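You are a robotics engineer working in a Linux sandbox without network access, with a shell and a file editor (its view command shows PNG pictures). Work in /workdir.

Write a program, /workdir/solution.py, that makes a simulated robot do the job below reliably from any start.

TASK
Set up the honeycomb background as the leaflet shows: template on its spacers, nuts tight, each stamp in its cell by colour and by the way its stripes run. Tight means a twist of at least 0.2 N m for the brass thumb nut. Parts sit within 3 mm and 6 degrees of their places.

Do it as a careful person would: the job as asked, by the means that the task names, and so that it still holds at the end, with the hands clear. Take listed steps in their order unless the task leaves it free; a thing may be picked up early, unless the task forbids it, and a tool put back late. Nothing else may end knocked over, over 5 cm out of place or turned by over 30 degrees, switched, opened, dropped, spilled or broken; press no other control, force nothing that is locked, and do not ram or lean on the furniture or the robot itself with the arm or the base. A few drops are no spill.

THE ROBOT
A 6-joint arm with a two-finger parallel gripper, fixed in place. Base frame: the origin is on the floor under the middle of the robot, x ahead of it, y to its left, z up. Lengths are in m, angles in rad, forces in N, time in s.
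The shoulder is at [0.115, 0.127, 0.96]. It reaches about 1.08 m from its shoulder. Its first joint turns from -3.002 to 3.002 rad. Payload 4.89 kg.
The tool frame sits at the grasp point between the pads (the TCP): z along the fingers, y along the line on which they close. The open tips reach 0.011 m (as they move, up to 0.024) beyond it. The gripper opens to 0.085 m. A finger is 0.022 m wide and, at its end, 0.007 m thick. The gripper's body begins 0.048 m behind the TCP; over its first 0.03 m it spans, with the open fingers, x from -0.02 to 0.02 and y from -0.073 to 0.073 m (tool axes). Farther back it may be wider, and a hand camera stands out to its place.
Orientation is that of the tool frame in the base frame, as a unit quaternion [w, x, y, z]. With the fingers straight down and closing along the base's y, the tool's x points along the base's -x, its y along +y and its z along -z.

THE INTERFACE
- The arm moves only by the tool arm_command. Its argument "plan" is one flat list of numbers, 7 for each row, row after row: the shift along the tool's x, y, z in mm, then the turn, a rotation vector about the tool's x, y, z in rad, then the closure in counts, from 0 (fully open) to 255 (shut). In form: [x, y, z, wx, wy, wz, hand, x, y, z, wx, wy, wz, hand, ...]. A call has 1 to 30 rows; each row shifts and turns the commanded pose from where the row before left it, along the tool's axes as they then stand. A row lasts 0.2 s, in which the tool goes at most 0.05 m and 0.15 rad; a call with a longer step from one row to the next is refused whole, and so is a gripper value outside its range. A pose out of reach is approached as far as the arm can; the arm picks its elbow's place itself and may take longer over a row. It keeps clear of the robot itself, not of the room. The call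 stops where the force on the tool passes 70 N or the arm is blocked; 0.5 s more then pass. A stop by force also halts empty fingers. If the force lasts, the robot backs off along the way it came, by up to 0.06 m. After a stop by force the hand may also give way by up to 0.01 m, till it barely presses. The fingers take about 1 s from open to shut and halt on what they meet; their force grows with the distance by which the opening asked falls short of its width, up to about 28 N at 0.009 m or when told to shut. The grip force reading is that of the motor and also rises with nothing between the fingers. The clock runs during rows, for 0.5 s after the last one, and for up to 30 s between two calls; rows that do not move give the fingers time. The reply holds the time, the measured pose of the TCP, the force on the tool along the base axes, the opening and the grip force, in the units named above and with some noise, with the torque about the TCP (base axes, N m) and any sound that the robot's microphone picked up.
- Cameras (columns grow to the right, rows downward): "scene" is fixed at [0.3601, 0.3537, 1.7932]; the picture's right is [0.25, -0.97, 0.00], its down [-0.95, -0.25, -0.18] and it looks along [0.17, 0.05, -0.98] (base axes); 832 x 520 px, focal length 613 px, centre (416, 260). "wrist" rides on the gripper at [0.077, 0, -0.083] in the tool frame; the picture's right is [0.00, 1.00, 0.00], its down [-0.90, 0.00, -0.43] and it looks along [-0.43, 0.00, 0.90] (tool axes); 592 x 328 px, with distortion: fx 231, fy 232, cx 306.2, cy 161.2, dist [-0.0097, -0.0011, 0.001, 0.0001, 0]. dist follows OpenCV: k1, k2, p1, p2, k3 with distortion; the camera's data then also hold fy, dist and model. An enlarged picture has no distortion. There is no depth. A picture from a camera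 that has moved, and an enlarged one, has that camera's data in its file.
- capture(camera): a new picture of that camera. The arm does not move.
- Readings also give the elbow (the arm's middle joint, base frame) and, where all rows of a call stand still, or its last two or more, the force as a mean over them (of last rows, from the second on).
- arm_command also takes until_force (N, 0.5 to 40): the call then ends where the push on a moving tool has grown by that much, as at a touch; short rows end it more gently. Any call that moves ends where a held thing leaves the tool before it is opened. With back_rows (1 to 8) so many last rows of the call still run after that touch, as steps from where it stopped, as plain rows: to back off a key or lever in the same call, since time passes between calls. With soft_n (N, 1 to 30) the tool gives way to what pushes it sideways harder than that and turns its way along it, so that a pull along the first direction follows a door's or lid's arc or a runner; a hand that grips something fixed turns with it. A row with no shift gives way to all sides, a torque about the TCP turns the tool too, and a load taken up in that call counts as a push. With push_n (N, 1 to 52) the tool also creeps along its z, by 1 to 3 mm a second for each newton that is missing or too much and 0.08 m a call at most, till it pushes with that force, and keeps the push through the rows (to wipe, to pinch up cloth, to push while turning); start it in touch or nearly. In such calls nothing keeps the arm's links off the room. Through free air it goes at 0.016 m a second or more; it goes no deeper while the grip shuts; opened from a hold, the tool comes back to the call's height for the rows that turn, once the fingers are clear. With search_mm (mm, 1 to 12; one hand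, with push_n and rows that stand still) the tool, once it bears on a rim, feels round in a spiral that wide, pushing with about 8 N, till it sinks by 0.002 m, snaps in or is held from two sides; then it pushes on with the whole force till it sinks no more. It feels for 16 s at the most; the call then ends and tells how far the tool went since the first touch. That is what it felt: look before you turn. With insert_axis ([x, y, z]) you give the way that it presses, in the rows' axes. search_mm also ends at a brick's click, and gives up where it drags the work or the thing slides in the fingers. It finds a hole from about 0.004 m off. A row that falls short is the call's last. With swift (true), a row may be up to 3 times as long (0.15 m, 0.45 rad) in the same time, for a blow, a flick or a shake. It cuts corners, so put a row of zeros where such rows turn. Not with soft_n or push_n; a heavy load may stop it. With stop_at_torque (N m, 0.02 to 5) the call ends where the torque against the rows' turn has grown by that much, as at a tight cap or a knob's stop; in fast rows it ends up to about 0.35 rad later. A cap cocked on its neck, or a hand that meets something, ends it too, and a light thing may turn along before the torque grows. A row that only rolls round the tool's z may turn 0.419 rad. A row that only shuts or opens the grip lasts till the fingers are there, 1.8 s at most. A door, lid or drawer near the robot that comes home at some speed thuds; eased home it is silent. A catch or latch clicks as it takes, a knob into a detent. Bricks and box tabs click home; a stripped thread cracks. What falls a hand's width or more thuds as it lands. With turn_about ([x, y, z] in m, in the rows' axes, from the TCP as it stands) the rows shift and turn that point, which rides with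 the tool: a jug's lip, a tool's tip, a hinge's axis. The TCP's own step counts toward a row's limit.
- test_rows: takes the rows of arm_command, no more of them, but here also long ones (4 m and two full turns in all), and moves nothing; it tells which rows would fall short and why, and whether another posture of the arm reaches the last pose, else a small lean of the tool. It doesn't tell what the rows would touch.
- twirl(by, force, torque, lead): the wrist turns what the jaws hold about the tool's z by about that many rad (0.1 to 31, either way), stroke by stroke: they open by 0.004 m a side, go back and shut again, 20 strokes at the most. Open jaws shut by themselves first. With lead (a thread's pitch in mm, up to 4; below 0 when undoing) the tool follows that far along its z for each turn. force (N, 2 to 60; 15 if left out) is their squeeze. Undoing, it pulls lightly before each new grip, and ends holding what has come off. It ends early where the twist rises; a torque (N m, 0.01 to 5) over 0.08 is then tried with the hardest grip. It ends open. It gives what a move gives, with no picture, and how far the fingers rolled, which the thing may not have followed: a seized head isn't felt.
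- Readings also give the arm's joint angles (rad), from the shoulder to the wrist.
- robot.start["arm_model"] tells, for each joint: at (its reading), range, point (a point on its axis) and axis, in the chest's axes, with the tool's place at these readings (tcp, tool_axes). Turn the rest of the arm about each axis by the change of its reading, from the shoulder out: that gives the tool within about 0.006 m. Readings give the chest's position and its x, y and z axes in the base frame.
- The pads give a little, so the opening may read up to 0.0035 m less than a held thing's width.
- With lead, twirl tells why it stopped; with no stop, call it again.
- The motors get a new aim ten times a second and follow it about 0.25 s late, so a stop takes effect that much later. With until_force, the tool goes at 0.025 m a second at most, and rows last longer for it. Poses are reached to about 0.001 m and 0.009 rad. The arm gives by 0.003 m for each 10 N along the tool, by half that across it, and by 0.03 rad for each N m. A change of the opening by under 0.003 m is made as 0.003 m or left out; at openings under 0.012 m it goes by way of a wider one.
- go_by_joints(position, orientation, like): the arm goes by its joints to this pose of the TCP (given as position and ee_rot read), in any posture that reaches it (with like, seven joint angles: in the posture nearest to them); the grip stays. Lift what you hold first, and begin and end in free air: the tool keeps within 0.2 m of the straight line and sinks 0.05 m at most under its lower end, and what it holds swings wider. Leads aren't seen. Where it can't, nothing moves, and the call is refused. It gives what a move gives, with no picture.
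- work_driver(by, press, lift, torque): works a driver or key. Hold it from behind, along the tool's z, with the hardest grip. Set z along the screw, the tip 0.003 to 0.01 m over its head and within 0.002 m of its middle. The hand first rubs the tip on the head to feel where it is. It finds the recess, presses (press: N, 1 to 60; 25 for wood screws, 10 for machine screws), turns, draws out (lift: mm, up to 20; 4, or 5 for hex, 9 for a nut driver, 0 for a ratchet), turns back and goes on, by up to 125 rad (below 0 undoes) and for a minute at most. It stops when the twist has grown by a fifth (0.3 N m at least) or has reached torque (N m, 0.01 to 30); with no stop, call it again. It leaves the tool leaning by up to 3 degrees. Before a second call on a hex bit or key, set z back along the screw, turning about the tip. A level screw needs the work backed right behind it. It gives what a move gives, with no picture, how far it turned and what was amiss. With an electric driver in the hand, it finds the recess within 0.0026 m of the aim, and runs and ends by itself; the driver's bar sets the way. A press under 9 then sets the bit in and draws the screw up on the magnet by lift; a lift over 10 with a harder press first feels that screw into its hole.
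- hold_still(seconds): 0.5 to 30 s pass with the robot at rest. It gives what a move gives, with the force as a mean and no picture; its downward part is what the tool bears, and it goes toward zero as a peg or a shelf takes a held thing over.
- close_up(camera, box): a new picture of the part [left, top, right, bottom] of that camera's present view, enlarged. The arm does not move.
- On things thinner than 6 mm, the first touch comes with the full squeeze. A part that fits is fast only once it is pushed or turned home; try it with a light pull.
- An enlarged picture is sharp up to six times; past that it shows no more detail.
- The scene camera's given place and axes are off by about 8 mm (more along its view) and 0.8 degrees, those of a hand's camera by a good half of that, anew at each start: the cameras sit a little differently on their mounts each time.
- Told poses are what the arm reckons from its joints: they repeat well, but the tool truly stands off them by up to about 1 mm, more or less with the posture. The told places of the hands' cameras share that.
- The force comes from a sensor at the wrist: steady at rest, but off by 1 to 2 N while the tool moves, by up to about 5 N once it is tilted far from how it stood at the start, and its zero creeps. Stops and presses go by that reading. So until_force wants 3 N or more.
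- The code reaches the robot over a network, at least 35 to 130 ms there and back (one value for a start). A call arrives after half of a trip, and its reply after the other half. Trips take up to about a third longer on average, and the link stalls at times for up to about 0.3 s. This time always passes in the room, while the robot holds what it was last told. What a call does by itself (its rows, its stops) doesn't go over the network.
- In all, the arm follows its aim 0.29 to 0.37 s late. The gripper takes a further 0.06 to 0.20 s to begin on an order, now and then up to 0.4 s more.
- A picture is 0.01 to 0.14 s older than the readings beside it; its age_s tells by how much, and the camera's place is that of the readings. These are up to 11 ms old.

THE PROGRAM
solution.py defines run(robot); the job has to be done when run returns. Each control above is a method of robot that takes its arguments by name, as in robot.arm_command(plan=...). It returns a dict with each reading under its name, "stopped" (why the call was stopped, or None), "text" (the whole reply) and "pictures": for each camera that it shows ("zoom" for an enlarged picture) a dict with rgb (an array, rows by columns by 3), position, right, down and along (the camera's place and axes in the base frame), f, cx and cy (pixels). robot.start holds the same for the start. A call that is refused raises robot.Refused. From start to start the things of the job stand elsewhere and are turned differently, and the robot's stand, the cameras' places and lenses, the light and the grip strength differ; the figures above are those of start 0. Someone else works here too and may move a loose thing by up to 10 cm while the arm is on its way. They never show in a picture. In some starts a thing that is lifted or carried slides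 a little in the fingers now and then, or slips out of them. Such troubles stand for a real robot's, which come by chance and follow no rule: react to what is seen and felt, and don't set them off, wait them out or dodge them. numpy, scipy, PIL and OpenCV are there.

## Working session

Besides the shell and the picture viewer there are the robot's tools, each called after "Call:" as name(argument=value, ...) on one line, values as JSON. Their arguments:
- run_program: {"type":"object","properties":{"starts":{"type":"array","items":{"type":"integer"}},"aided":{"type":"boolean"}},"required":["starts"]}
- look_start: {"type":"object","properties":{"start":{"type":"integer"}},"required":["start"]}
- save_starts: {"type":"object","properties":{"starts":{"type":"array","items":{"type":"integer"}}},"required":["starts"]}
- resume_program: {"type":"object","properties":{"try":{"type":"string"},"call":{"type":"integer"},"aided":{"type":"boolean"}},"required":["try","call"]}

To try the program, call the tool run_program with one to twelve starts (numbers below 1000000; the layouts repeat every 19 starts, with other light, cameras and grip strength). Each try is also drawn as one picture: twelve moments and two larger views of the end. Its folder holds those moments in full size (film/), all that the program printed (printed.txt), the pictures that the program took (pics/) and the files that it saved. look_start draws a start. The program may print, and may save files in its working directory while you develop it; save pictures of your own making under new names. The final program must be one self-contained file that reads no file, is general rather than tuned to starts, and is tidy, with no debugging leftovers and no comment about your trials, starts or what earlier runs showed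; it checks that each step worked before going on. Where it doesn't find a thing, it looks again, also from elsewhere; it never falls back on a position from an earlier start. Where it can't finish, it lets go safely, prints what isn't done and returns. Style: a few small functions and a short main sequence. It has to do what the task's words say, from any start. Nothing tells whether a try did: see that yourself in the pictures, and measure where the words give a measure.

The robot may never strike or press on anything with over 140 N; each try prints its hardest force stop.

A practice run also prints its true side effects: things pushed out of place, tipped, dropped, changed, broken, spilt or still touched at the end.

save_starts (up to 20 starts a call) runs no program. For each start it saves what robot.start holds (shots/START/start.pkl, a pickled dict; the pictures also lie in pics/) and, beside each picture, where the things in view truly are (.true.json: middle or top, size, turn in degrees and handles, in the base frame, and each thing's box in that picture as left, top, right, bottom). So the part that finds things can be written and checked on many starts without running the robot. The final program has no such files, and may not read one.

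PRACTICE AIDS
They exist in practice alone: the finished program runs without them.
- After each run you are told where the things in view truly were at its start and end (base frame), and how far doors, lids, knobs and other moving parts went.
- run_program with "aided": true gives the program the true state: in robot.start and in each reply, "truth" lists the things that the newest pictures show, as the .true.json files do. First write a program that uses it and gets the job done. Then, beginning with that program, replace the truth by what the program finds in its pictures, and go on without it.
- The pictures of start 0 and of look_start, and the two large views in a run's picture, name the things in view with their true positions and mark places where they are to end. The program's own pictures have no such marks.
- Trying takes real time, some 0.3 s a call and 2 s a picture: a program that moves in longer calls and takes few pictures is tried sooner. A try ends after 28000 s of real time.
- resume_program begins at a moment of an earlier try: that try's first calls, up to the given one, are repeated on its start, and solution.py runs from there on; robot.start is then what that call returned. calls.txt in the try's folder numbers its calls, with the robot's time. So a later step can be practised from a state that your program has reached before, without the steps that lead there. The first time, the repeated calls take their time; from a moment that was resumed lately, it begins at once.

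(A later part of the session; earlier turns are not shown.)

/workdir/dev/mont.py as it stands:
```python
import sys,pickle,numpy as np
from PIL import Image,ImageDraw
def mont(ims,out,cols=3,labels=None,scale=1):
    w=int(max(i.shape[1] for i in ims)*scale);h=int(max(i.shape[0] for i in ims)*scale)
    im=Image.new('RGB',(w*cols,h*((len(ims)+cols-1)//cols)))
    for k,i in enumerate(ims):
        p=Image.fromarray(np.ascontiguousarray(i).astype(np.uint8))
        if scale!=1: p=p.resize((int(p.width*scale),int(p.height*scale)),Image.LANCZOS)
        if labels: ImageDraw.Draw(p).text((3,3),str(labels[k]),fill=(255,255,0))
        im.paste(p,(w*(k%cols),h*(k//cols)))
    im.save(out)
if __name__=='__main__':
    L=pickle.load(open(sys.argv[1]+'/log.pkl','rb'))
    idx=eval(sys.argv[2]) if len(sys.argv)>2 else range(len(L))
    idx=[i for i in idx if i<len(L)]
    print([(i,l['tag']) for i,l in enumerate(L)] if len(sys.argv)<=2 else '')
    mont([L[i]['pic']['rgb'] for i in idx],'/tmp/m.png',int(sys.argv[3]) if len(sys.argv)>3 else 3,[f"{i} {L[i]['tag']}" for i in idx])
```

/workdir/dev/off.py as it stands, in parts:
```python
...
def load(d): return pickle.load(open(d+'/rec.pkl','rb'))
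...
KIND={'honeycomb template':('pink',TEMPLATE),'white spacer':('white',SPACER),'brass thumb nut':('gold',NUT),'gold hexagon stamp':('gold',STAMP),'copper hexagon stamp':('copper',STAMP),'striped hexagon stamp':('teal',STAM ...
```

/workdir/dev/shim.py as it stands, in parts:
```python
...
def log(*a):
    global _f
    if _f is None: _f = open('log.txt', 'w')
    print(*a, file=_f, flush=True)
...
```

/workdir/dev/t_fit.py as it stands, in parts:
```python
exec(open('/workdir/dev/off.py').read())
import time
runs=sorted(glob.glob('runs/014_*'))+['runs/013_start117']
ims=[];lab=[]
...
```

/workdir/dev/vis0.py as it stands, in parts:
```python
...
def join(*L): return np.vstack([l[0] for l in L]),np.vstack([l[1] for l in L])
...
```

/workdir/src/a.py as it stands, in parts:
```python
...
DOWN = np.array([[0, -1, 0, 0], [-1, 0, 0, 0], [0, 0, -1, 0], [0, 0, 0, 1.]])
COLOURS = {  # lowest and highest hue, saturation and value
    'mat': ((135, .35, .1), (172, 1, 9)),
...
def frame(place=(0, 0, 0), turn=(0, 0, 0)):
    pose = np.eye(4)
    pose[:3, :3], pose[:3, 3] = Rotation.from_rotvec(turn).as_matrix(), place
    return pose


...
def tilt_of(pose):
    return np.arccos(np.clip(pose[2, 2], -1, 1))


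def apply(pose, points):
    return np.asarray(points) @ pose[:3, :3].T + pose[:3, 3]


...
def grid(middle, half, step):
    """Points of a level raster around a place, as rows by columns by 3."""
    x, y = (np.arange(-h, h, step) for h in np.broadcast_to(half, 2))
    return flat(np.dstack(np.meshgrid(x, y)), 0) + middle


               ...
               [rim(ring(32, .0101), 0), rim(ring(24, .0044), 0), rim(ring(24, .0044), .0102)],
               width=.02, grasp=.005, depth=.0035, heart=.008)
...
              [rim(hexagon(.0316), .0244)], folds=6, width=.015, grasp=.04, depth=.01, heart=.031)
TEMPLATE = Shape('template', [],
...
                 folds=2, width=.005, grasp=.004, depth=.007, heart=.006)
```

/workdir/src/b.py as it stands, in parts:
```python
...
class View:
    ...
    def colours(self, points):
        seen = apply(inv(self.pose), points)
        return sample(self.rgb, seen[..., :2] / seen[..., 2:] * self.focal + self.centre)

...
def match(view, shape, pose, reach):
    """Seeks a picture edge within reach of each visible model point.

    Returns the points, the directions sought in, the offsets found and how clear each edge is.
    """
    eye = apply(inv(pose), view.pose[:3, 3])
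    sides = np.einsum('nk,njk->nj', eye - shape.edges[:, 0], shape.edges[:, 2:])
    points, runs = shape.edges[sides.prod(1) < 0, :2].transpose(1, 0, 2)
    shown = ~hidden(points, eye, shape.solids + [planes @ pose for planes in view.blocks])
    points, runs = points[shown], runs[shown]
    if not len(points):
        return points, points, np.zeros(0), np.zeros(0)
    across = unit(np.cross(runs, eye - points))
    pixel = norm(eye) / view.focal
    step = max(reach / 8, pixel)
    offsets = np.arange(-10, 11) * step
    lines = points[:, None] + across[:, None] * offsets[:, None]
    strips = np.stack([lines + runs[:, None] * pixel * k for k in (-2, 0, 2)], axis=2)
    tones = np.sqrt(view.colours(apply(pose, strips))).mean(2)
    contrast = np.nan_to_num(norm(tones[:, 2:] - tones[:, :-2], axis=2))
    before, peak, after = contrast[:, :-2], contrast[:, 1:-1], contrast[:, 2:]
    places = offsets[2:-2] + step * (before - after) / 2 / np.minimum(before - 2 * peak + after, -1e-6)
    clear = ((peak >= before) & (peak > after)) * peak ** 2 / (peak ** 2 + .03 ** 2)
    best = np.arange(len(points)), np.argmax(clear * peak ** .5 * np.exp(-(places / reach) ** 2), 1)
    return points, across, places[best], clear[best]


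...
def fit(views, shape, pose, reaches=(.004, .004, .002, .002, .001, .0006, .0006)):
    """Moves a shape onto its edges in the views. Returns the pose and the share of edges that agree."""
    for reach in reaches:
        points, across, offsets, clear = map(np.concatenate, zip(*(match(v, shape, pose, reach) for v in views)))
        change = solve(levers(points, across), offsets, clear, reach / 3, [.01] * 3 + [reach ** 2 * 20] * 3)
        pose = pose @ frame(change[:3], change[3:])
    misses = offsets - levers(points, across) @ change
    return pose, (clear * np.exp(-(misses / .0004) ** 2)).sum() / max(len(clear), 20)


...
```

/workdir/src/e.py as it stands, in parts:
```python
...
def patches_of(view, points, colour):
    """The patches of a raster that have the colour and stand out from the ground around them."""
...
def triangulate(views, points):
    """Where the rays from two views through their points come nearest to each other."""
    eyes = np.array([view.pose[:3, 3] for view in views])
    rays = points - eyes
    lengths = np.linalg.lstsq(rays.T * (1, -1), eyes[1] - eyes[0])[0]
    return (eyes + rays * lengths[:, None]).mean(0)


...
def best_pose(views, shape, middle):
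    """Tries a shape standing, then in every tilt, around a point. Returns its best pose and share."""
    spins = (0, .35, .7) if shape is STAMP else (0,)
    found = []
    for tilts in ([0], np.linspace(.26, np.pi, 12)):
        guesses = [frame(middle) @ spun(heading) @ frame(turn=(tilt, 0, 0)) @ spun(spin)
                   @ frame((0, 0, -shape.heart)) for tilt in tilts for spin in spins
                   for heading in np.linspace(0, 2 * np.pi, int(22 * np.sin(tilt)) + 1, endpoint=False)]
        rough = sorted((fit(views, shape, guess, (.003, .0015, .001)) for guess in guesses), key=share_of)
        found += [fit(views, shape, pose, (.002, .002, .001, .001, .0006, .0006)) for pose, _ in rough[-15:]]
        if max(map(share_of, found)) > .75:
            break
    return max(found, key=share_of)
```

View /tmp/m.png

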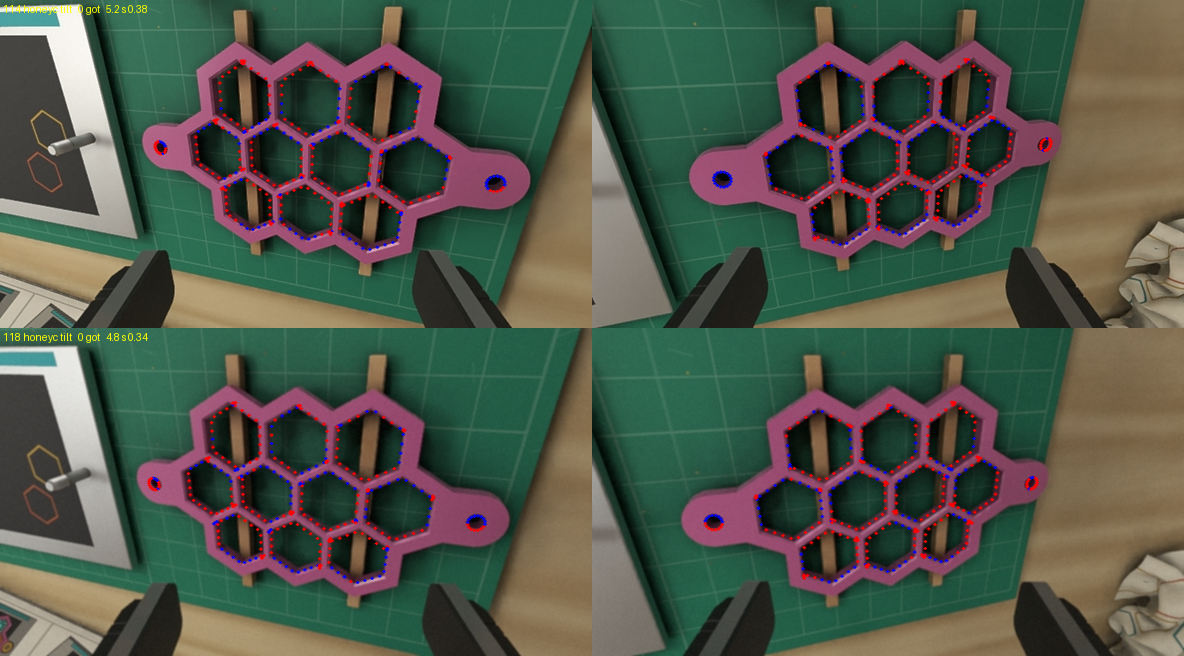

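```bash
cd /workdir; python3 - <<'EOF'
s=open('src/b.py').read()
s=s.replace("tones = np.sqrt(view.colours(apply(pose, strips))).mean(2)","tones = np.log(view.colours(apply(pose, strips)).mean(2) + .06) @ TONES")
s=s.replace("peak ** 2 + .03 ** 2","peak ** 2 + FAINT ** 2")
s=s.replace("reach ** 2 * 20","reach ** 2 * STIFF")
open('src/b.py','w').write(s)
s=open('src/a.py').read()
s=s.replace("COLOURS = {","TONES = np.eye(3) - .7 / 3  # makes edges of colour count for more than edges of shade\nFAINT = .04\nSTIFF = 20\nROUGH = (.003, .0015, .001)\nCOLOURS = {")
s=s.replace("depth=.007, heart=.006","depth=.007, heart=.011").replace("heart=.008","heart=.0065").replace("heart=.031","heart=.027")
open('src/a.py','w').write(s)
s=open('src/e.py').read()
s=s.replace("guess, (.003, .0015, .001))","guess, ROUGH)")
open('src/e.py','w').write(s)
EOF
cat > dev/bench.py <<'EOF'
exec(open('/workdir/dev/off.py').read())
import os
runs=sorted(glob.glob('runs/014_*'))+['runs/013_start117']
D=[]
for d in runs:
    R=load(d); tr=[r for r in R if r['tag']=='truth'][0]
    for r in R:
        if r['tag']!='part': continue
        t=r['thing']; c,S=KIND[t['name']]
        if not(S is TEMPLATE or t['tilt']>30): continue
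        V=[unpack(p) for p in r['views']]; p=apply(inv(tr['origin']),t['centre'])
        G=grid(r['q'],.13 if S is TEMPLATE else .05,.001); M=[]
        for v in V:
            P=[x for x in patches_of(v,G,c) if len(x)>60]
            M.append(min((x.mean(0) for x in P),key=lambda m:norm(m-r['q'])) if P else r['q'])
        D.append((V,S,triangulate(V,np.array(M)),t))
for lum,FAINT,STIFF,ROUGH in eval(sys.argv[1]):
    TONES=np.eye(3)-(1-lum)/3; out={}
    for V,S,m,t in D:
        T,s=best_pose(V,S,m) if S is not TEMPLATE else fit(V,S,frame(m-(0,0,S.heart)))
        out.setdefault(S.name,[]).append(f"{np.degrees(tilt_of(T))-t['tilt']:.0f}/{s*100:.0f}")
    print(lum,FAINT,STIFF,ROUGH,*[k[:3]+' '+' '.join(v) for k,v in out.items()],sep=' | ',flush=True)
EOF
export OMP_NUM_THREADS=1; python3 dev/bench.py '[(.3,.04,20,(.003,.0015,.001)),(.15,.03,20,(.003,.0015,.001)),(.3,.04,2000,(.003,.0015,.001))]' > /tmp/a.txt & python3 dev/bench.py '[(.3,.04,20,(.002,.001,.001)),(.15,.03,2000,(.003,.002,.001)),(.15,.03,500,(.002,.002,.001))]'; wait; cat /tmp/a.txt
```

```text
0.3 | 0.04 | 20 | (0.002, 0.001, 0.001) | tem 1/45 1/30 1/56 1/47 1/45 1/39 1/34 1/33 | thu 27/47 -1/78 -0/84 26/45 -1/84 28/40 | spa -1/76 -1/82 1/75 -0/77
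0.15 | 0.03 | 2000 | (0.003, 0.002, 0.001) | tem 1/34 2/26 1/44 1/37 1/36 1/29 2/28 1/27 | thu 27/51 -2/75 0/82 27/48 -2/80 28/40 | spa -1/74 -1/81 118/69 -0/74
0.15 | 0.03 | 500 | (0.002, 0.002, 0.001) | tem 1/34 2/25 1/44 1/37 1/35 1/29 2/28 1/27 | thu 26/48 -2/76 -1/84 26/45 -1/81 28/40 | spa -1/75 -1/81 116/72 -0/74
0.3 | 0.04 | 20 | (0.003, 0.0015, 0.001) | tem 1/45 1/30 1/56 1/47 1/45 1/39 1/34 1/33 | thu 26/47 -1/78 -0/84 27/45 -1/84 28/40 | spa -1/76 -1/83 117/76 1/80
0.15 | 0.03 | 20 | (0.003, 0.0015, 0.001) | tem 1/34 2/26 1/44 1/37 1/35 1/29 2/28 1/27 | thu 27/49 -2/75 -1/84 27/47 -1/80 28/40 | spa -1/75 -1/81 117/72 0/77
0.3 | 0.04 | 2000 | (0.003, 0.0015, 0.001) | tem 1/45 1/30 1/56 1/47 1/45 1/39 1/34 1/33 | thu 27/48 -2/78 0/83 27/47 -1/83 28/39 | spa -1/75 -1/82 118/75 -0/77
```

```bash
cd /workdir; ls; ls src dev runs; wc -l src/*.py; cat src/a.py
```

```text
dev
pics
runs
shots
solution.py
src
start0
dev:
bench.py
cal1.py
cal2.py
cal3.py
col.py
dims.py
lib0.py
lib1.py
mont.py
mv.py
mv2.py
off.py
p1.py
p2.py
p3.py
p4.py
rec1.py
shim.py
t_board.py
t_dims.py
t_fit.py
t_nut.py
t_spots.py
vis0.py

runs:
002_start1
003_start0
005_start0
006_start19
006_start2
007_start2
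008_start2
008_start21
009_start2
011_start107
011_start98
012_start114
012_start117
012_start118
012_start120
012_start122
012_start123
012_start124
012_start125
012_start126
012_start127
012_start128
012_start131
013_start117
014_start114
014_start118
014_start124
014_start125
014_start126
014_start127
014_start131

src:
a.py
b.py
c.py
d.py
e.py
  160 src/a.py
  132 src/b.py
   87 src/c.py
   91 src/d.py
   42 src/e.py
  512 total
"""Sets up the honeycomb background: spacers, template, thumb nuts, then the stamps row by row.

All places are in the work frame: origin in the middle of the paper, x to the right, y to the back.
Parts are found by colour and measured by fitting their edges to pictures of the hand camera.
"""
from itertools import product

import cv2
import numpy as np
from numpy.linalg import inv, norm
from scipy.spatial.transform import Rotation

BOARD, BOARD_MIDDLE = np.array([.78, .33]), np.array([0, -.045, -.011])
PLATFORM, PAPER_SIZE = np.array([.24, .17]), np.array([.172, .136])
TABLE_HEIGHT, STUD_HEIGHT, STUDS = -.020, .031, (-.1, .1)
CELLS = [(.04 * (i - (count - 1) / 2), .03464 * row) for row, count in ((1, 3), (0, 4), (-1, 3))
         for i in range(count)]
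DOWN = np.array([[0, -1, 0, 0], [-1, 0, 0, 0], [0, 0, -1, 0], [0, 0, 0, 1.]])
TONES = np.eye(3) - .7 / 3  # makes edges of colour count for more than edges of shade
FAINT = .04
STIFF = 20
ROUGH = (.003, .0015, .001)
COLOURS = {  # lowest and highest hue, saturation and value
    'mat': ((135, .35, .1), (172, 1, 9)),
    'wood': ((22, .2, .2), (50, .56, 9)),
    'white': ((0, 0, .3), (360, .27, 9)),
    'pink': ((295, .25, .15), (352, 1, 9)),
    'gold': ((30, .48, .15), (60, 1, 9)),
    'copper': ((4, .5, .15), (26, 1, 9)),
    'teal': ((130, .2, .15), (210, 1, 9)),
}


class Unfinished(Exception):
    """A step cannot be done."""


# ---------------------------------------------------------------- geometry

def frame(place=(0, 0, 0), turn=(0, 0, 0)):
    pose = np.eye(4)
    pose[:3, :3], pose[:3, 3] = Rotation.from_rotvec(turn).as_matrix(), place
    return pose


def spun(angle):
    return frame(turn=(0, 0, angle))


def raised(pose, height):
    return frame((0, 0, height)) @ pose


def turn_of(pose):
    return Rotation.from_matrix(pose[:3, :3]).as_rotvec()


def tilt_of(pose):
    return np.arccos(np.clip(pose[2, 2], -1, 1))


def apply(pose, points):
    return np.asarray(points) @ pose[:3, :3].T + pose[:3, 3]


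def unit(vectors):
    return vectors / (norm(vectors, axis=-1, keepdims=True) + 1e-12)


def ring(sides, radius, middle=(0, 0)):
    angles = (np.arange(sides) + .5) * 2 * np.pi / sides
    return np.c_[np.cos(angles), np.sin(angles)] * radius + middle


def hexagon(across, middle=(0, 0)):
    return ring(6, across / 3 ** .5, middle)


def rectangle(size):
    return np.array([(1, 1), (-1, 1), (-1, -1), (1, -1)]) * size / 2


def flat(points, height):
    return np.concatenate([points, np.full_like(points[..., :1], height)], axis=-1)


def grid(middle, half, step):
    """Points of a level raster around a place, as rows by columns by 3."""
    x, y = (np.arange(-h, h, step) for h in np.broadcast_to(half, 2))
    return flat(np.dstack(np.meshgrid(x, y)), 0) + middle


def solid(corners, bottom, top):
    """The planes of a convex prism; a point inside is below all of them."""
    normals = unit(np.cross(flat(np.roll(corners, -1, 0) - corners, 0), (0, 0, 1)))
    sides = np.c_[normals, -(normals[:, :2] * corners).sum(1)]
    return np.vstack([sides, (0, 0, 1, -top), (0, 0, -1, bottom)])


def hidden(points, eye, solids):
    """Which points have one of the solids between them and the eye."""
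    rays, covered = unit(eye - points), np.zeros(points.shape[:-1], bool)
    for planes in solids:
        slope = rays @ planes[:, :3].T + 1e-12
        crossing = -(points @ planes[:, :3].T + planes[:, 3] + .0002) / slope
        enters = np.where(slope < 0, crossing, 0).max(-1)
        covered |= enters < np.where(slope > 0, crossing, 1).min(-1)
    return covered


def edges(corners, bottom, top, sharp=False, hollow=False, spacing=.004):
    """Points on a prism's edges, each with its direction and the normals of the faces beside it.

    An edge counts where it is in outline; a sharp top rim counts from everywhere.
    """
    runs, up, found = flat(np.roll(corners, -1, 0) - corners, 0), np.array([0, 0, 1.]), []
    normals = unit(np.cross(runs, up)) * (-1 if hollow else 1)
    for corner, run, normal, before in zip(corners, runs, normals, np.roll(normals, 1, 0)):
        count = int(np.ceil(norm(run) / spacing))
        for share in (np.arange(count) + .5) / count:
            found.append((flat(corner, top) + share * run, unit(run), up, -up if sharp else normal))
            if top > bottom:
                found.append((flat(corner, bottom) + share * run, unit(run), -up, normal))
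        for height in np.arange(bottom + .001, top, .002):
            found.append((flat(corner, height), up, normal, before))
    return np.array(found)


class Shape:
    """A part's model with its foot at the origin: prisms, and sharp rims of holes and labels.

    The pads hold it across `width`, at the height `grasp`, and their tips reach `depth` past that.
    """

    def __init__(self, name, bodies, rims, folds=0, width=0, grasp=0, depth=0, heart=0):
        self.name, self.folds, self.width, self.grasp, self.depth = name, folds, width, grasp, depth
        self.heart = heart
        self.solids = [solid(*body[:3]) for body in bodies]
        self.edges = np.vstack([edges(*body) for body in bodies] + rims)


def rim(corners, height):
    return edges(corners, height, height, sharp=True)


PAPER = Shape('paper', [], [rim(rectangle(PAPER_SIZE), 0)])
SPACER = Shape('spacer', [(ring(32, .0101), 0, .0102, True)],
               [rim(ring(32, .0101), 0), rim(ring(24, .0044), 0), rim(ring(24, .0044), .0102)],
               width=.02, grasp=.005, depth=.0035, heart=.0065)
NUT = Shape('thumb nut', [(ring(32, .0138), .006, .0151, True), (ring(32, .0086), 0, .006)],
            [rim(ring(24, .0042), 0), rim(ring(24, .0042), .016)],
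            width=.027, grasp=.011, depth=.006, heart=.013)
STAMP = Shape('stamp', [(hexagon(.0342), .0035, .024), (ring(32, .0075), .024, .049)],
              [rim(hexagon(.0316), .0244)], folds=6, width=.015, grasp=.04, depth=.01, heart=.027)
TEMPLATE = Shape('template', [],
                 [edges(hexagon(.035, cell), 0, .0065, hollow=True, spacing=.006) for cell in CELLS]
                 + [rim(ring(16, .0042, (x, 0)), .008) for x in STUDS],
                 folds=2, width=.005, grasp=.004, depth=.007, heart=.011)
```

```bash
cd /workdir; cat src/b.py src/c.py
```

```text
# ---------------------------------------------------------------- pictures

def camera_pose(picture):
    axes = np.column_stack([picture['right'], picture['down'], picture['along']])
    return frame(picture['position'], Rotation.from_matrix(axes).as_rotvec())


def sample(image, pixels):
    table = pixels.reshape(len(pixels), -1, 2).astype(np.float32)
    values = cv2.remap(image, table, None, cv2.INTER_LINEAR, borderValue=(np.nan,) * 3)
    return values.reshape(*pixels.shape[:-1], 3)


def coloured(rgb, name):
    hsv = cv2.cvtColor(np.nan_to_num(rgb).reshape(-1, 1, 3), cv2.COLOR_RGB2HSV).reshape(rgb.shape)
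    low, high = COLOURS[name]
    return ((hsv >= low) & (hsv <= high)).all(-1)


def blobs(mask, thinnest=1):
    """The patches of a mask as arrays of (column, row), the largest first."""
    kept = cv2.morphologyEx(mask.astype(np.uint8), cv2.MORPH_OPEN, np.ones((thinnest, thinnest)))
    count, labels = cv2.connectedComponents(kept)
    patches = [np.argwhere(labels == label)[:, ::-1] for label in range(1, count)]
    return sorted(patches, key=len, reverse=True)


class View:
    """A picture, its camera's pose, and the solids that block its sight."""

    def __init__(self, picture, pose, blocks=()):
        self.pose, self.blocks = pose, list(blocks)
        self.focal, self.centre = picture['f'], np.array([picture['cx'], picture['cy']]) - .5
        self.rgb = cv2.GaussianBlur(np.float32(picture['rgb'] / 255), (0, 0), .7)

    def colours(self, points):
        seen = apply(inv(self.pose), points)
        return sample(self.rgb, seen[..., :2] / seen[..., 2:] * self.focal + self.centre)

    def rays(self, pixels):
        return flat((pixels - self.centre) / self.focal, 1) @ self.pose[:3, :3].T

    def shows(self, points, colour):
        blocked = hidden(points, self.pose[:3, 3], self.blocks)
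        return coloured(self.colours(points), colour) & ~blocked


def match(view, shape, pose, reach):
    """Seeks a picture edge within reach of each visible model point.

    Returns the points, the directions sought in, the offsets found and how clear each edge is.
    """
    eye = apply(inv(pose), view.pose[:3, 3])
    sides = np.einsum('nk,njk->nj', eye - shape.edges[:, 0], shape.edges[:, 2:])
    points, runs = shape.edges[sides.prod(1) < 0, :2].transpose(1, 0, 2)
    shown = ~hidden(points, eye, shape.solids + [planes @ pose for planes in view.blocks])
    points, runs = points[shown], runs[shown]
    if not len(points):
        return points, points, np.zeros(0), np.zeros(0)
    across = unit(np.cross(runs, eye - points))
    pixel = norm(eye) / view.focal
    step = max(reach / 8, pixel)
    offsets = np.arange(-10, 11) * step
    lines = points[:, None] + across[:, None] * offsets[:, None]
    strips = np.stack([lines + runs[:, None] * pixel * k for k in (-2, 0, 2)], axis=2)
    tones = np.log(view.colours(apply(pose, strips)).mean(2) + .06) @ TONES
    contrast = np.nan_to_num(norm(tones[:, 2:] - tones[:, :-2], axis=2))
    before, peak, after = contrast[:, :-2], contrast[:, 1:-1], contrast[:, 2:]
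    places = offsets[2:-2] + step * (before - after) / 2 / np.minimum(before - 2 * peak + after, -1e-6)
    clear = ((peak >= before) & (peak > after)) * peak ** 2 / (peak ** 2 + FAINT ** 2)
    best = np.arange(len(points)), np.argmax(clear * peak ** .5 * np.exp(-(places / reach) ** 2), 1)
    return points, across, places[best], clear[best]


def levers(points, directions):
    """How far a small shift and turn moves each point along its direction."""
    return np.c_[directions, np.cross(points, directions)]


def solve(slopes, offsets, weights, scale, damping):
    """Damped least squares that gives little weight to offsets beyond the scale."""
    change = np.zeros(slopes.shape[1])
    for loose in (3, 1.5, 1):
        trust = weights / (1 + ((offsets - slopes @ change) / scale / loose) ** 2)
        change = np.linalg.solve(slopes.T * trust @ slopes + np.diag(damping), slopes.T * trust @ offsets)
    return change


def fit(views, shape, pose, reaches=(.004, .004, .002, .002, .001, .0006, .0006)):
    """Moves a shape onto its edges in the views. Returns the pose and the share of edges that agree."""
    for reach in reaches:
        points, across, offsets, clear = map(np.concatenate, zip(*(match(v, shape, pose, reach) for v in views)))
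        change = solve(levers(points, across), offsets, clear, reach / 3, [.01] * 3 + [reach ** 2 * STIFF] * 3)
        pose = pose @ frame(change[:3], change[3:])
    misses = offsets - levers(points, across) @ change
    return pose, (clear * np.exp(-(misses / .0004) ** 2)).sum() / max(len(clear), 20)


def calibrate(views):
    """From views of the paper: the hand camera's error, the paper's pose and the share that agrees."""
    told, error, paper = [view.pose for view in views], np.eye(4), np.eye(4)
    for reach in (.012, .012, .008, .004, .002, .001, .001):
        terms = []
        for view, pose in zip(views, told):
            view.pose = pose @ error
            points, across, offsets, clear = match(view, PAPER, paper, reach)
            seen = inv(view.pose) @ paper
            slopes = np.c_[-levers(apply(seen, points), across @ seen[:3, :3].T), levers(points, across)]
            terms.append((slopes[:, [0, 1, 2, 3, 4, 5, 6, 7, 8, 11]], offsets, clear))
        slopes, offsets, clear = map(np.concatenate, zip(*terms))
        change = solve(slopes, offsets, clear, reach / 3, [1e-4] * 10)
        error, paper = error @ frame(change[:3], change[3:6]), paper @ frame(change[6:9], (0, 0, change[9]))
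    return error, paper, np.mean(clear * (abs(offsets) < .0006))


def paper_by_board(view):
    """The paper's rough pose in the base frame from the outline of the green board, or None."""
    patches = blobs(coloured(view.rgb, 'mat'), 3)
    if not patches or len(patches[0]) < 2000:
        return None
    rays = view.rays(np.vstack([patch for patch in patches if len(patch) > len(patches[0]) / 10]))
    middle, size, angle = cv2.minAreaRect(np.float32(rays[:, :2] / -rays[:, 2:]))
    scales = BOARD / sorted(size, reverse=True)
    if abs(scales[0] / scales[1] - 1) > .15:
        return None
    heading = np.radians(angle + 90 * (size[1] > size[0]))
    board = frame(view.pose[:3, 3] + scales.min() * np.r_[middle, -1], (0, 0, heading))
    if board[:2, 1] @ board[:2, 3] < 0:
        board = board @ spun(np.pi)
    return board @ frame(-BOARD_MIDDLE)


# ---------------------------------------------------------------- the arm

def tip_reach(opening):
    """How far the fingertips stand beyond the grasp point."""
    return (.05715 ** 2 - (opening / 2 - .0055) ** 2) ** .5 - .03315


def finger_solids(opening):
    tip, half = tip_reach(opening), opening / 2
    planes = np.array([(1, 0, .12, -.012 - .12 * tip), (-1, 0, .12, -.012 - .12 * tip), (0, 0, 1, -tip - .001),
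                       (0, 0, -1, -.1), (0, -1, 0, half - .001), (0, 1, .7, -half - .014 - .7 * tip)])
    return [planes, planes * (1, -1, 1, 1)]


class Arm:
    """The robot, moved and read in the work frame."""

    def __init__(self, robot):
        self.robot, self.reply, self.closure = robot, robot.start, 0
        self.origin, self.camera_error = np.eye(4), np.eye(4)
        self.mount = inv(self.pose) @ camera_pose(robot.start['pictures']['wrist'])

    @property
    def pose(self):
        turn = Rotation.from_quat(np.roll(self.reply['ee_rot'], -1)).as_rotvec()
        return inv(self.origin) @ frame(self.reply['position'], turn)

    @property
    def opening(self):
        return self.reply['grip_width']

    def reaches(self, pose):
        """Whether the elbow and the last joint allow this pose of the tool."""
        tool = self.origin @ pose
        wrist = tool[:3, 3] - .242 * tool[:3, 2] - (.06, 0, .96)
        heading = np.arctan2(wrist[1], wrist[0]) - np.arcsin(min(1, .134 / norm(wrist[:2])))
        outward = unit(np.cross(tool[:3, 2], (-np.sin(heading), np.cos(heading), 0)))
        return .3 < norm(wrist - .1 * outward) < .812 and tool[:3, 0] @ outward < .6

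    def send(self, rows, **options):
        plan = [float(value) for row in rows for value in (*row, self.closure)]
        self.reply = self.robot.arm_command(plan=plan, **options)
        return not self.reply['stopped']

    def move(self, *goals, step=.04, **options):
        """Goes straight through the goals; False if something ended the move early."""
        rows, start = [], self.pose
        for goal in goals:
            shift, turn = (inv(start) @ goal)[:3, 3], turn_of(inv(start) @ goal)
            count = int(max(norm(shift) / step, norm(turn) / .14)) + 1
            rows += [(*shift @ frame(turn=turn * i / count)[:3, :3] * 1000 / count, *turn / count)
                     for i in range(count)]
            start = goal
        rows.append([0] * 6)
        return all(self.send(rows[i:i + 30], **options) for i in range(0, len(rows), 30))

    def travel(self, goal, height=.11):
        """Goes to the goal without sinking below the height on the way."""
        ends = [raised(pose, height - pose[2, 3]) for pose in (self.pose, goal) if pose[2, 3] < height]
        return self.move(*ends, goal)

    def open_to(self, opening):
        self.closure = int(np.clip((.0852 - opening) / .0003335, 0, 255))
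        self.send([[0] * 6])

    def point_at(self, target, distance, spin=0, pitch=0, roll=0):
        """Points the tool at the target from a distance, leaning outward as far as the reach needs."""
        for lean in np.arange(0, .8, .1):
            pose = (frame(target, (lean, 0, 0)) @ spun(spin) @ DOWN @ frame(turn=(roll, pitch, 0))
                    @ frame((0, 0, -distance)))
            if self.reaches(pose):
                break
        self.travel(pose)

    def look(self, target=None, field=0):
        """A picture of the hand camera, enlarged to a field so high around the target."""
        box = np.array([0, 0, 592, 328])
        if field:
            seen = apply(inv(self.pose @ self.mount @ self.camera_error), target)
            half = box[2:] / 2 * np.clip(231 * field / seen[2] / 328, 1 / 6, 1)
            middle = np.clip(231 * seen[:2] / seen[2] + (306, 161), half, box[2:] - half)
            box = np.r_[middle - half, middle + half]
        picture = self.robot.close_up(camera='wrist', box=[int(v) for v in box])['pictures']['zoom']
        fingers = [planes @ inv(self.pose) for planes in finger_solids(self.opening)]
        return View(picture, inv(self.origin) @ camera_pose(picture) @ self.camera_error, fingers)
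```

```bash
cd /workdir; cat src/d.py src/e.py
```

```text
# ---------------------------------------------------------------- the workplace and the leaflet

def locate_board(arm):
    """Sets the work frame roughly by the scene camera, swinging the arm out of its view if need be."""
    picture, home = arm.robot.start['pictures']['scene'], arm.pose
    for swing in (.6, -.6, 0):
        paper = paper_by_board(View(picture, camera_pose(picture)))
        if paper is not None:
            arm.origin = paper
            return
        arm.move(raised(home, .08), raised(spun(swing) @ home, .08))
        picture = arm.robot.capture(camera='scene')['pictures']['scene']
    raise Unfinished('the green board is not to be seen')


def locate_paper(arm):
    """Puts the work frame on the paper and measures how the hand camera sits on its mount."""
    for distance in (.26, .3, .22):
        arm.point_at((0, -.09, 0), distance)
        view = arm.look()
        view.pose = arm.origin @ view.pose
        paper = paper_by_board(view)
        if paper is not None:
            arm.origin = paper
        views = []
        for x, *angles in ((0, 0, .15, 0), (-.13, 0, 0, 0), (0, -1.3, 0, 0), (0, 0, 0, .4), (0, 0, -.35, 0),
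                           (0, 0, 0, -.4), (0, 1.3, 0, 0), (.13, 0, 0, 0)):
            arm.point_at((x, -.02, 0), .13, *angles)
            views.append(arm.look((0, 0, 0), .22))
        error, paper, share = calibrate(views)
        if share > .7:
            arm.origin, arm.camera_error = arm.origin @ paper, arm.camera_error @ error
            return
    raise Unfinished('the paper on the platform is not to be made out')


def read_label(colours_at):
    """A stamp's colour, the share of its label that has it, and the heading of its stripes."""
    points = grid(0, .014, .001).reshape(-1, 3)
    points = points[abs(norm(points, axis=1) - .011) < .003]
    colours = colours_at(points)
    share, colour = max((coloured(colours, name).mean(), name) for name in ('gold', 'copper', 'teal'))
    changes = {heading: np.nansum(abs(colours_at(points + apply(spun(heading), (.003, 0, 0))) - colours))
               for heading in (0, np.pi / 3, -np.pi / 3)}
    return colour, share, min(changes, key=changes.get)


def drawings(view):
    """The pink patches of a picture, the largest first."""
    joined = cv2.morphologyEx(np.uint8(coloured(view.rgb, 'pink')), cv2.MORPH_CLOSE, np.ones((9, 9)))
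    return [patch for patch in blobs(joined) if len(patch) > 60 and np.ptp(patch, axis=0).min() > 12]


def spread(points):
    """The middle of the points' hull, and the root of its second moments."""
    m = cv2.moments(cv2.convexHull(np.float32(points)))
    moments = np.array([[m['mu20'], m['mu11']], [m['mu11'], m['mu02']]]) / m['m00']
    return np.array([m['m10'], m['m01']]) / m['m00'], np.linalg.cholesky(moments)


def read_drawing(view, patch):
    """Lays the template over a drawing. Returns how well it fits there and the labels in its cells."""
    outline = np.vstack([hexagon(.051, cell) for cell in CELLS] + [rectangle(np.array([.182, .024]))])
    walls = np.vstack([rim(hexagon(.046, cell), 0)[:, 0] for cell in CELLS])
    walls = walls[norm(walls[:, None, :2] - CELLS, axis=2).min(1) > .0229]
    ruler = np.linspace((-.08, -.0776, 0), (.08, -.0776, 0), 20)
    (middle, drawn), true = spread(patch), spread(outline * 1000)[1] / 1000

    def colours_at(points, turn):
        mapping = drawn @ spun(turn)[:2, :2] @ np.diag([1, -1]) @ inv(true)
        return sample(view.rgb, points[:, :2] @ mapping.T + middle)

    score, turn = max((coloured(colours_at(walls, turn), 'pink').mean()
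                       * coloured(colours_at(ruler, turn), 'teal').mean(), turn)
                      for turn in np.radians(np.arange(360)))
    return score, [read_label(lambda points: colours_at(points + (*cell, 0), turn)) for cell in CELLS]


def read_leaflet(arm):
    """The colour and the heading of the stripes for each cell, from the leaflet's view from above."""
    for x, distance in ((.08, .2), (.16, .17), (0, .22), (-.1, .2)):
        arm.point_at((x, .2, .03), distance, pitch=-.45)
        overview = arm.look()
        for patch in drawings(overview)[:5]:
            view = arm.look(overview.pose[:3, 3] + overview.rays(patch.mean(0)), .4)
            for score, labels in (read_drawing(view, found) for found in drawings(view)):
                if score > .45 and min(share for _, share, _ in labels) > .4:
                    return [(colour, heading) for colour, _, heading in labels]
    raise Unfinished('the leaflet is not to be read')


# ---------------------------------------------------------------- finding parts

def patches_of(view, points, colour):
    """The patches of a raster that have the colour and stand out from the ground around them."""
    rgb = np.nan_to_num(view.colours(points)) + .004
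    ground = cv2.medianBlur(np.uint8(rgb.clip(0, 1) * 255), 61) / 255
    mask = view.shows(points, colour)
    if colour in ('white', 'teal'):
        mask &= rgb[..., 2] > 1.2 * ground[..., 2]
    if colour in ('gold', 'copper'):
        mask &= rgb[..., 2] / rgb[..., 0] < .72 * ground[..., 2] / ground[..., 0]
    mask = cv2.morphologyEx(np.uint8(mask), cv2.MORPH_CLOSE, np.ones((3, 3)))
    return [points[patch[:, 1], patch[:, 0]] for patch in blobs(mask, 3)]


def triangulate(views, points):
    """Where the rays from two views through their points come nearest to each other."""
    eyes = np.array([view.pose[:3, 3] for view in views])
    rays = points - eyes
    lengths = np.linalg.lstsq(rays.T * (1, -1), eyes[1] - eyes[0])[0]
    return (eyes + rays * lengths[:, None]).mean(0)


def share_of(fitted):
    return fitted[1]


def best_pose(views, shape, middle):
    """Tries a shape standing, then in every tilt, around a point. Returns its best pose and share."""
    spins = (0, .35, .7) if shape is STAMP else (0,)
    found = []
    for tilts in ([0], np.linspace(.26, np.pi, 12)):
        guesses = [frame(middle) @ spun(heading) @ frame(turn=(tilt, 0, 0)) @ spun(spin)
                   @ frame((0, 0, -shape.heart)) for tilt in tilts for spin in spins
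                   for heading in np.linspace(0, 2 * np.pi, int(22 * np.sin(tilt)) + 1, endpoint=False)]
        rough = sorted((fit(views, shape, guess, ROUGH) for guess in guesses), key=share_of)
        found += [fit(views, shape, pose, (.002, .002, .001, .001, .0006, .0006)) for pose, _ in rough[-15:]]
        if max(map(share_of, found)) > .75:
            break
    return max(found, key=share_of)
```

```bash
cd /workdir; cat dev/shim.py dev/rec1.py dev/off.py dev/t_fit.py
```

```text
# ---- dev shim
import pickle, time
np.set_printoptions(precision=2, suppress=True, linewidth=170)
REC = []
_f = None
def log(*a):
    global _f
    if _f is None: _f = open('log.txt', 'w')
    print(*a, file=_f, flush=True)
def six(T): return np.r_[T[:3, 3], turn_of(T)] * 1000
def things(r, name=''): return [t for t in r.get('truth', []) if name in t['name']]
import copy
_View_init = View.__init__
NPIC = [0]
def _vi(self, picture, pose, blocks=()):
    _View_init(self, picture, pose, blocks); self.raw = picture
View.__init__ = _vi
def pack(v): return dict(pic={k: x for k, x in v.raw.items() if k != 'rgb'}, png=cv2.imencode('.png', v.raw['rgb'])[1], pose=v.pose.copy(), blocks=v.blocks)
_send = Arm.send
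def send(self, rows, **o):
    ok = _send(self, rows, **o); r = self.reply
    extra = [l for l in r['text'].split('\n') if not l.startswith(('clock','position','ee_rot','contact_f','wrist_t','grip_w','finger_f','joint','elbow','chest','truth','mean f'))]
    if not ok or o or extra: log('   send', len(rows), o, 'at', six(inv(DOWN) @ self.pose)[3:], self.pose[:3, 3] * 1000, 'F', r['contact_force'], 'w', r['grip_width'], 't', r['clock'], r['stopped'], extra)
    return ok
Arm.send = send
_cal = calibrate
def calibrate(views):
    packed = [pack(v) for v in views]
    e, p, s = _cal(views); log('cal', six(e), six(p), s); REC.append(dict(tag='cal', views=packed)); return e, p, s
_rd = read_drawing
def read_drawing(view, patch):
    r = _rd(view, patch); log('drawing', round(r[0], 2), [(c, round(float(s), 2), round(np.degrees(h))) for c, s, h in r[1]]); return r
_look = Arm.look
LOOKS = []
def look(self, *a, **k):
    v = _look(self, *a, **k); LOOKS.append(v); return v
Arm.look = look
def run(robot):
    arm = Arm(robot)
    try: job(arm)
    finally: pickle.dump(REC, open('rec.pkl', 'wb'))
def job(arm):
    rng = np.random.default_rng(0)
    locate_board(arm); log('board', six(arm.origin))
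    locate_paper(arm); log('paper', six(arm.origin)); REC.append(dict(tag='first', views=[pack(LOOKS[0])]))
    n = len(LOOKS)
    try: log(read_leaflet(arm))
    except Unfinished as e: log(e)
    REC.append(dict(tag='leaflet', views=[pack(v) for v in LOOKS[n:n + 10]]))
    for x in (.28, 0, -.28):
        arm.point_at((x, -.13, 0), .22, 0, .2, 0); REC.append(dict(tag='survey', x=x, views=[pack(arm.look())]))
    T = things(arm.robot.start); O = inv(arm.origin)
    tp = [t for t in T if 'templ' in t['name']]
    off = np.array([-.265, 0, .001]) - apply(O, tp[0]['centre']); log('truth offset', off * 1000)
    REC.append(dict(tag='truth', things=T, origin=arm.origin, off=off))
    n = 0
    for t in sorted(T, key=lambda t: apply(O, t['centre'])[0]):
        if 'board' in t['name']: continue
        p = apply(O, t['centre']) + off
        if 'stamp' in t['name'] and t['tilt'] < 3 and p[0] < .35 and p[1] > -.15 and 'strip' not in t['name'] and rng.random() < .8: continue
        q = p + rng.normal(size=3) * (.006, .006, .003)
        f = .2 if 'templ' in t['name'] else .1
        V = []
        for r in (.3, -.3): arm.point_at(q, .11, 0, 0, r); V.append(arm.look(q, f))
        REC.append(dict(tag='part', thing=t, p=p, q=q, views=[pack(v) for v in V]))
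    log('time', arm.reply['clock'])
import sys,pickle,glob,types,importlib.util
sys.path.insert(0,'/workdir/dev')
from mont import mont
exec(''.join(open(f).read() for f in sorted(glob.glob('/workdir/src/*.py'))))
np.set_printoptions(precision=2,suppress=True,linewidth=170)
def six(T): return np.r_[T[:3, 3], turn_of(T)] * 1000
def rgb(p): return cv2.imdecode(p['png'],1)
def unpack(p):
    v=View(dict(p['pic'],rgb=rgb(p)),p['pose'],[fixblock(b) for b in p['blocks']]); v.raw=rgb(p); return v
def load(d): return pickle.load(open(d+'/rec.pkl','rb'))
def proj(v,P):
    s=apply(inv(v.pose),P); return s[...,:2]/s[...,2:]*v.focal+v.centre
def draw(v,shape,T,crop=None):
    im=v.raw.copy(); P,N,d,c=match(v,shape,T,.0006)
    for u,dd,cc in zip(proj(v,apply(T,P)),d,c):
        good=cc*np.exp(-(dd/.0004)**2)>.5
        cv2.circle(im,tuple(np.round(u*16).astype(int).tolist()),16,(0,0,255) if good else (255,0,0),-1,cv2.LINE_AA,4)
    if crop: im=im[:,296-crop:296+crop]
    return im

def fixblock(b):
    return np.vstack([b,-b[2]-(0,0,0,.12)]) if len(b)==5 else b
KIND={'honeycomb template':('pink',TEMPLATE),'white spacer':('white',SPACER),'brass thumb nut':('gold',NUT),'gold hexagon stamp':('gold',STAMP),'copper hexagon stamp':('copper',STAMP),'striped hexagon stamp':('teal',STAMP)}
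exec(open('/workdir/dev/off.py').read())
import time
runs=sorted(glob.glob('runs/014_*'))+['runs/013_start117']
ims=[];lab=[]
for d in runs:
    R=load(d); tr=[r for r in R if r['tag']=='truth'][0]
    for r in R:
        if r['tag']!='part' or sys.argv[1] not in r['thing']['name']: continue
        t=r['thing']; c,S=KIND[t['name']]; V=[unpack(p) for p in r['views']]; p=apply(inv(tr['origin']),t['centre'])
        G=grid(r['q'],.13 if S is TEMPLATE else .05,.001); M=[]
        for v in V:
            P=[x for x in patches_of(v,G,c) if len(x)>60]
            M.append(min((x.mean(0) for x in P),key=lambda m:norm(m-r['q'])) if P else r['q'])
        m=triangulate(V,np.array(M)); t0=time.time(); T,s=best_pose(V,S,m) if S is not TEMPLATE else fit(V,S,frame(m-(0,0,.006)))
        h={SPACER:.005,NUT:.008,STAMP:.025,TEMPLATE:.004}[S]
        e=(apply(T,(0,0,h))-p)*1000
        line=f"{d[-3:]} {t['name'][:6]} tilt {t['tilt']:3.0f} got {np.degrees(tilt_of(T)):5.1f} s {s:.2f} err {np.round(e,1)} blob {np.round(apply(inv(T),m)*1000,0)} {time.time()-t0:.1f}s"
        print(line)
        ims.append(np.hstack([draw(v,S,T,None if S is TEMPLATE else 100)[0 if S is TEMPLATE else 64:None if S is TEMPLATE else 264] for v in V])); lab.append(line[:36])
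sel=eval(sys.argv[2]) if len(sys.argv)>2 else range(len(ims))
mont([ims[i] for i in sel],'/tmp/m.png',4 if S is not TEMPLATE else 1,[lab[i] for i in sel])
```

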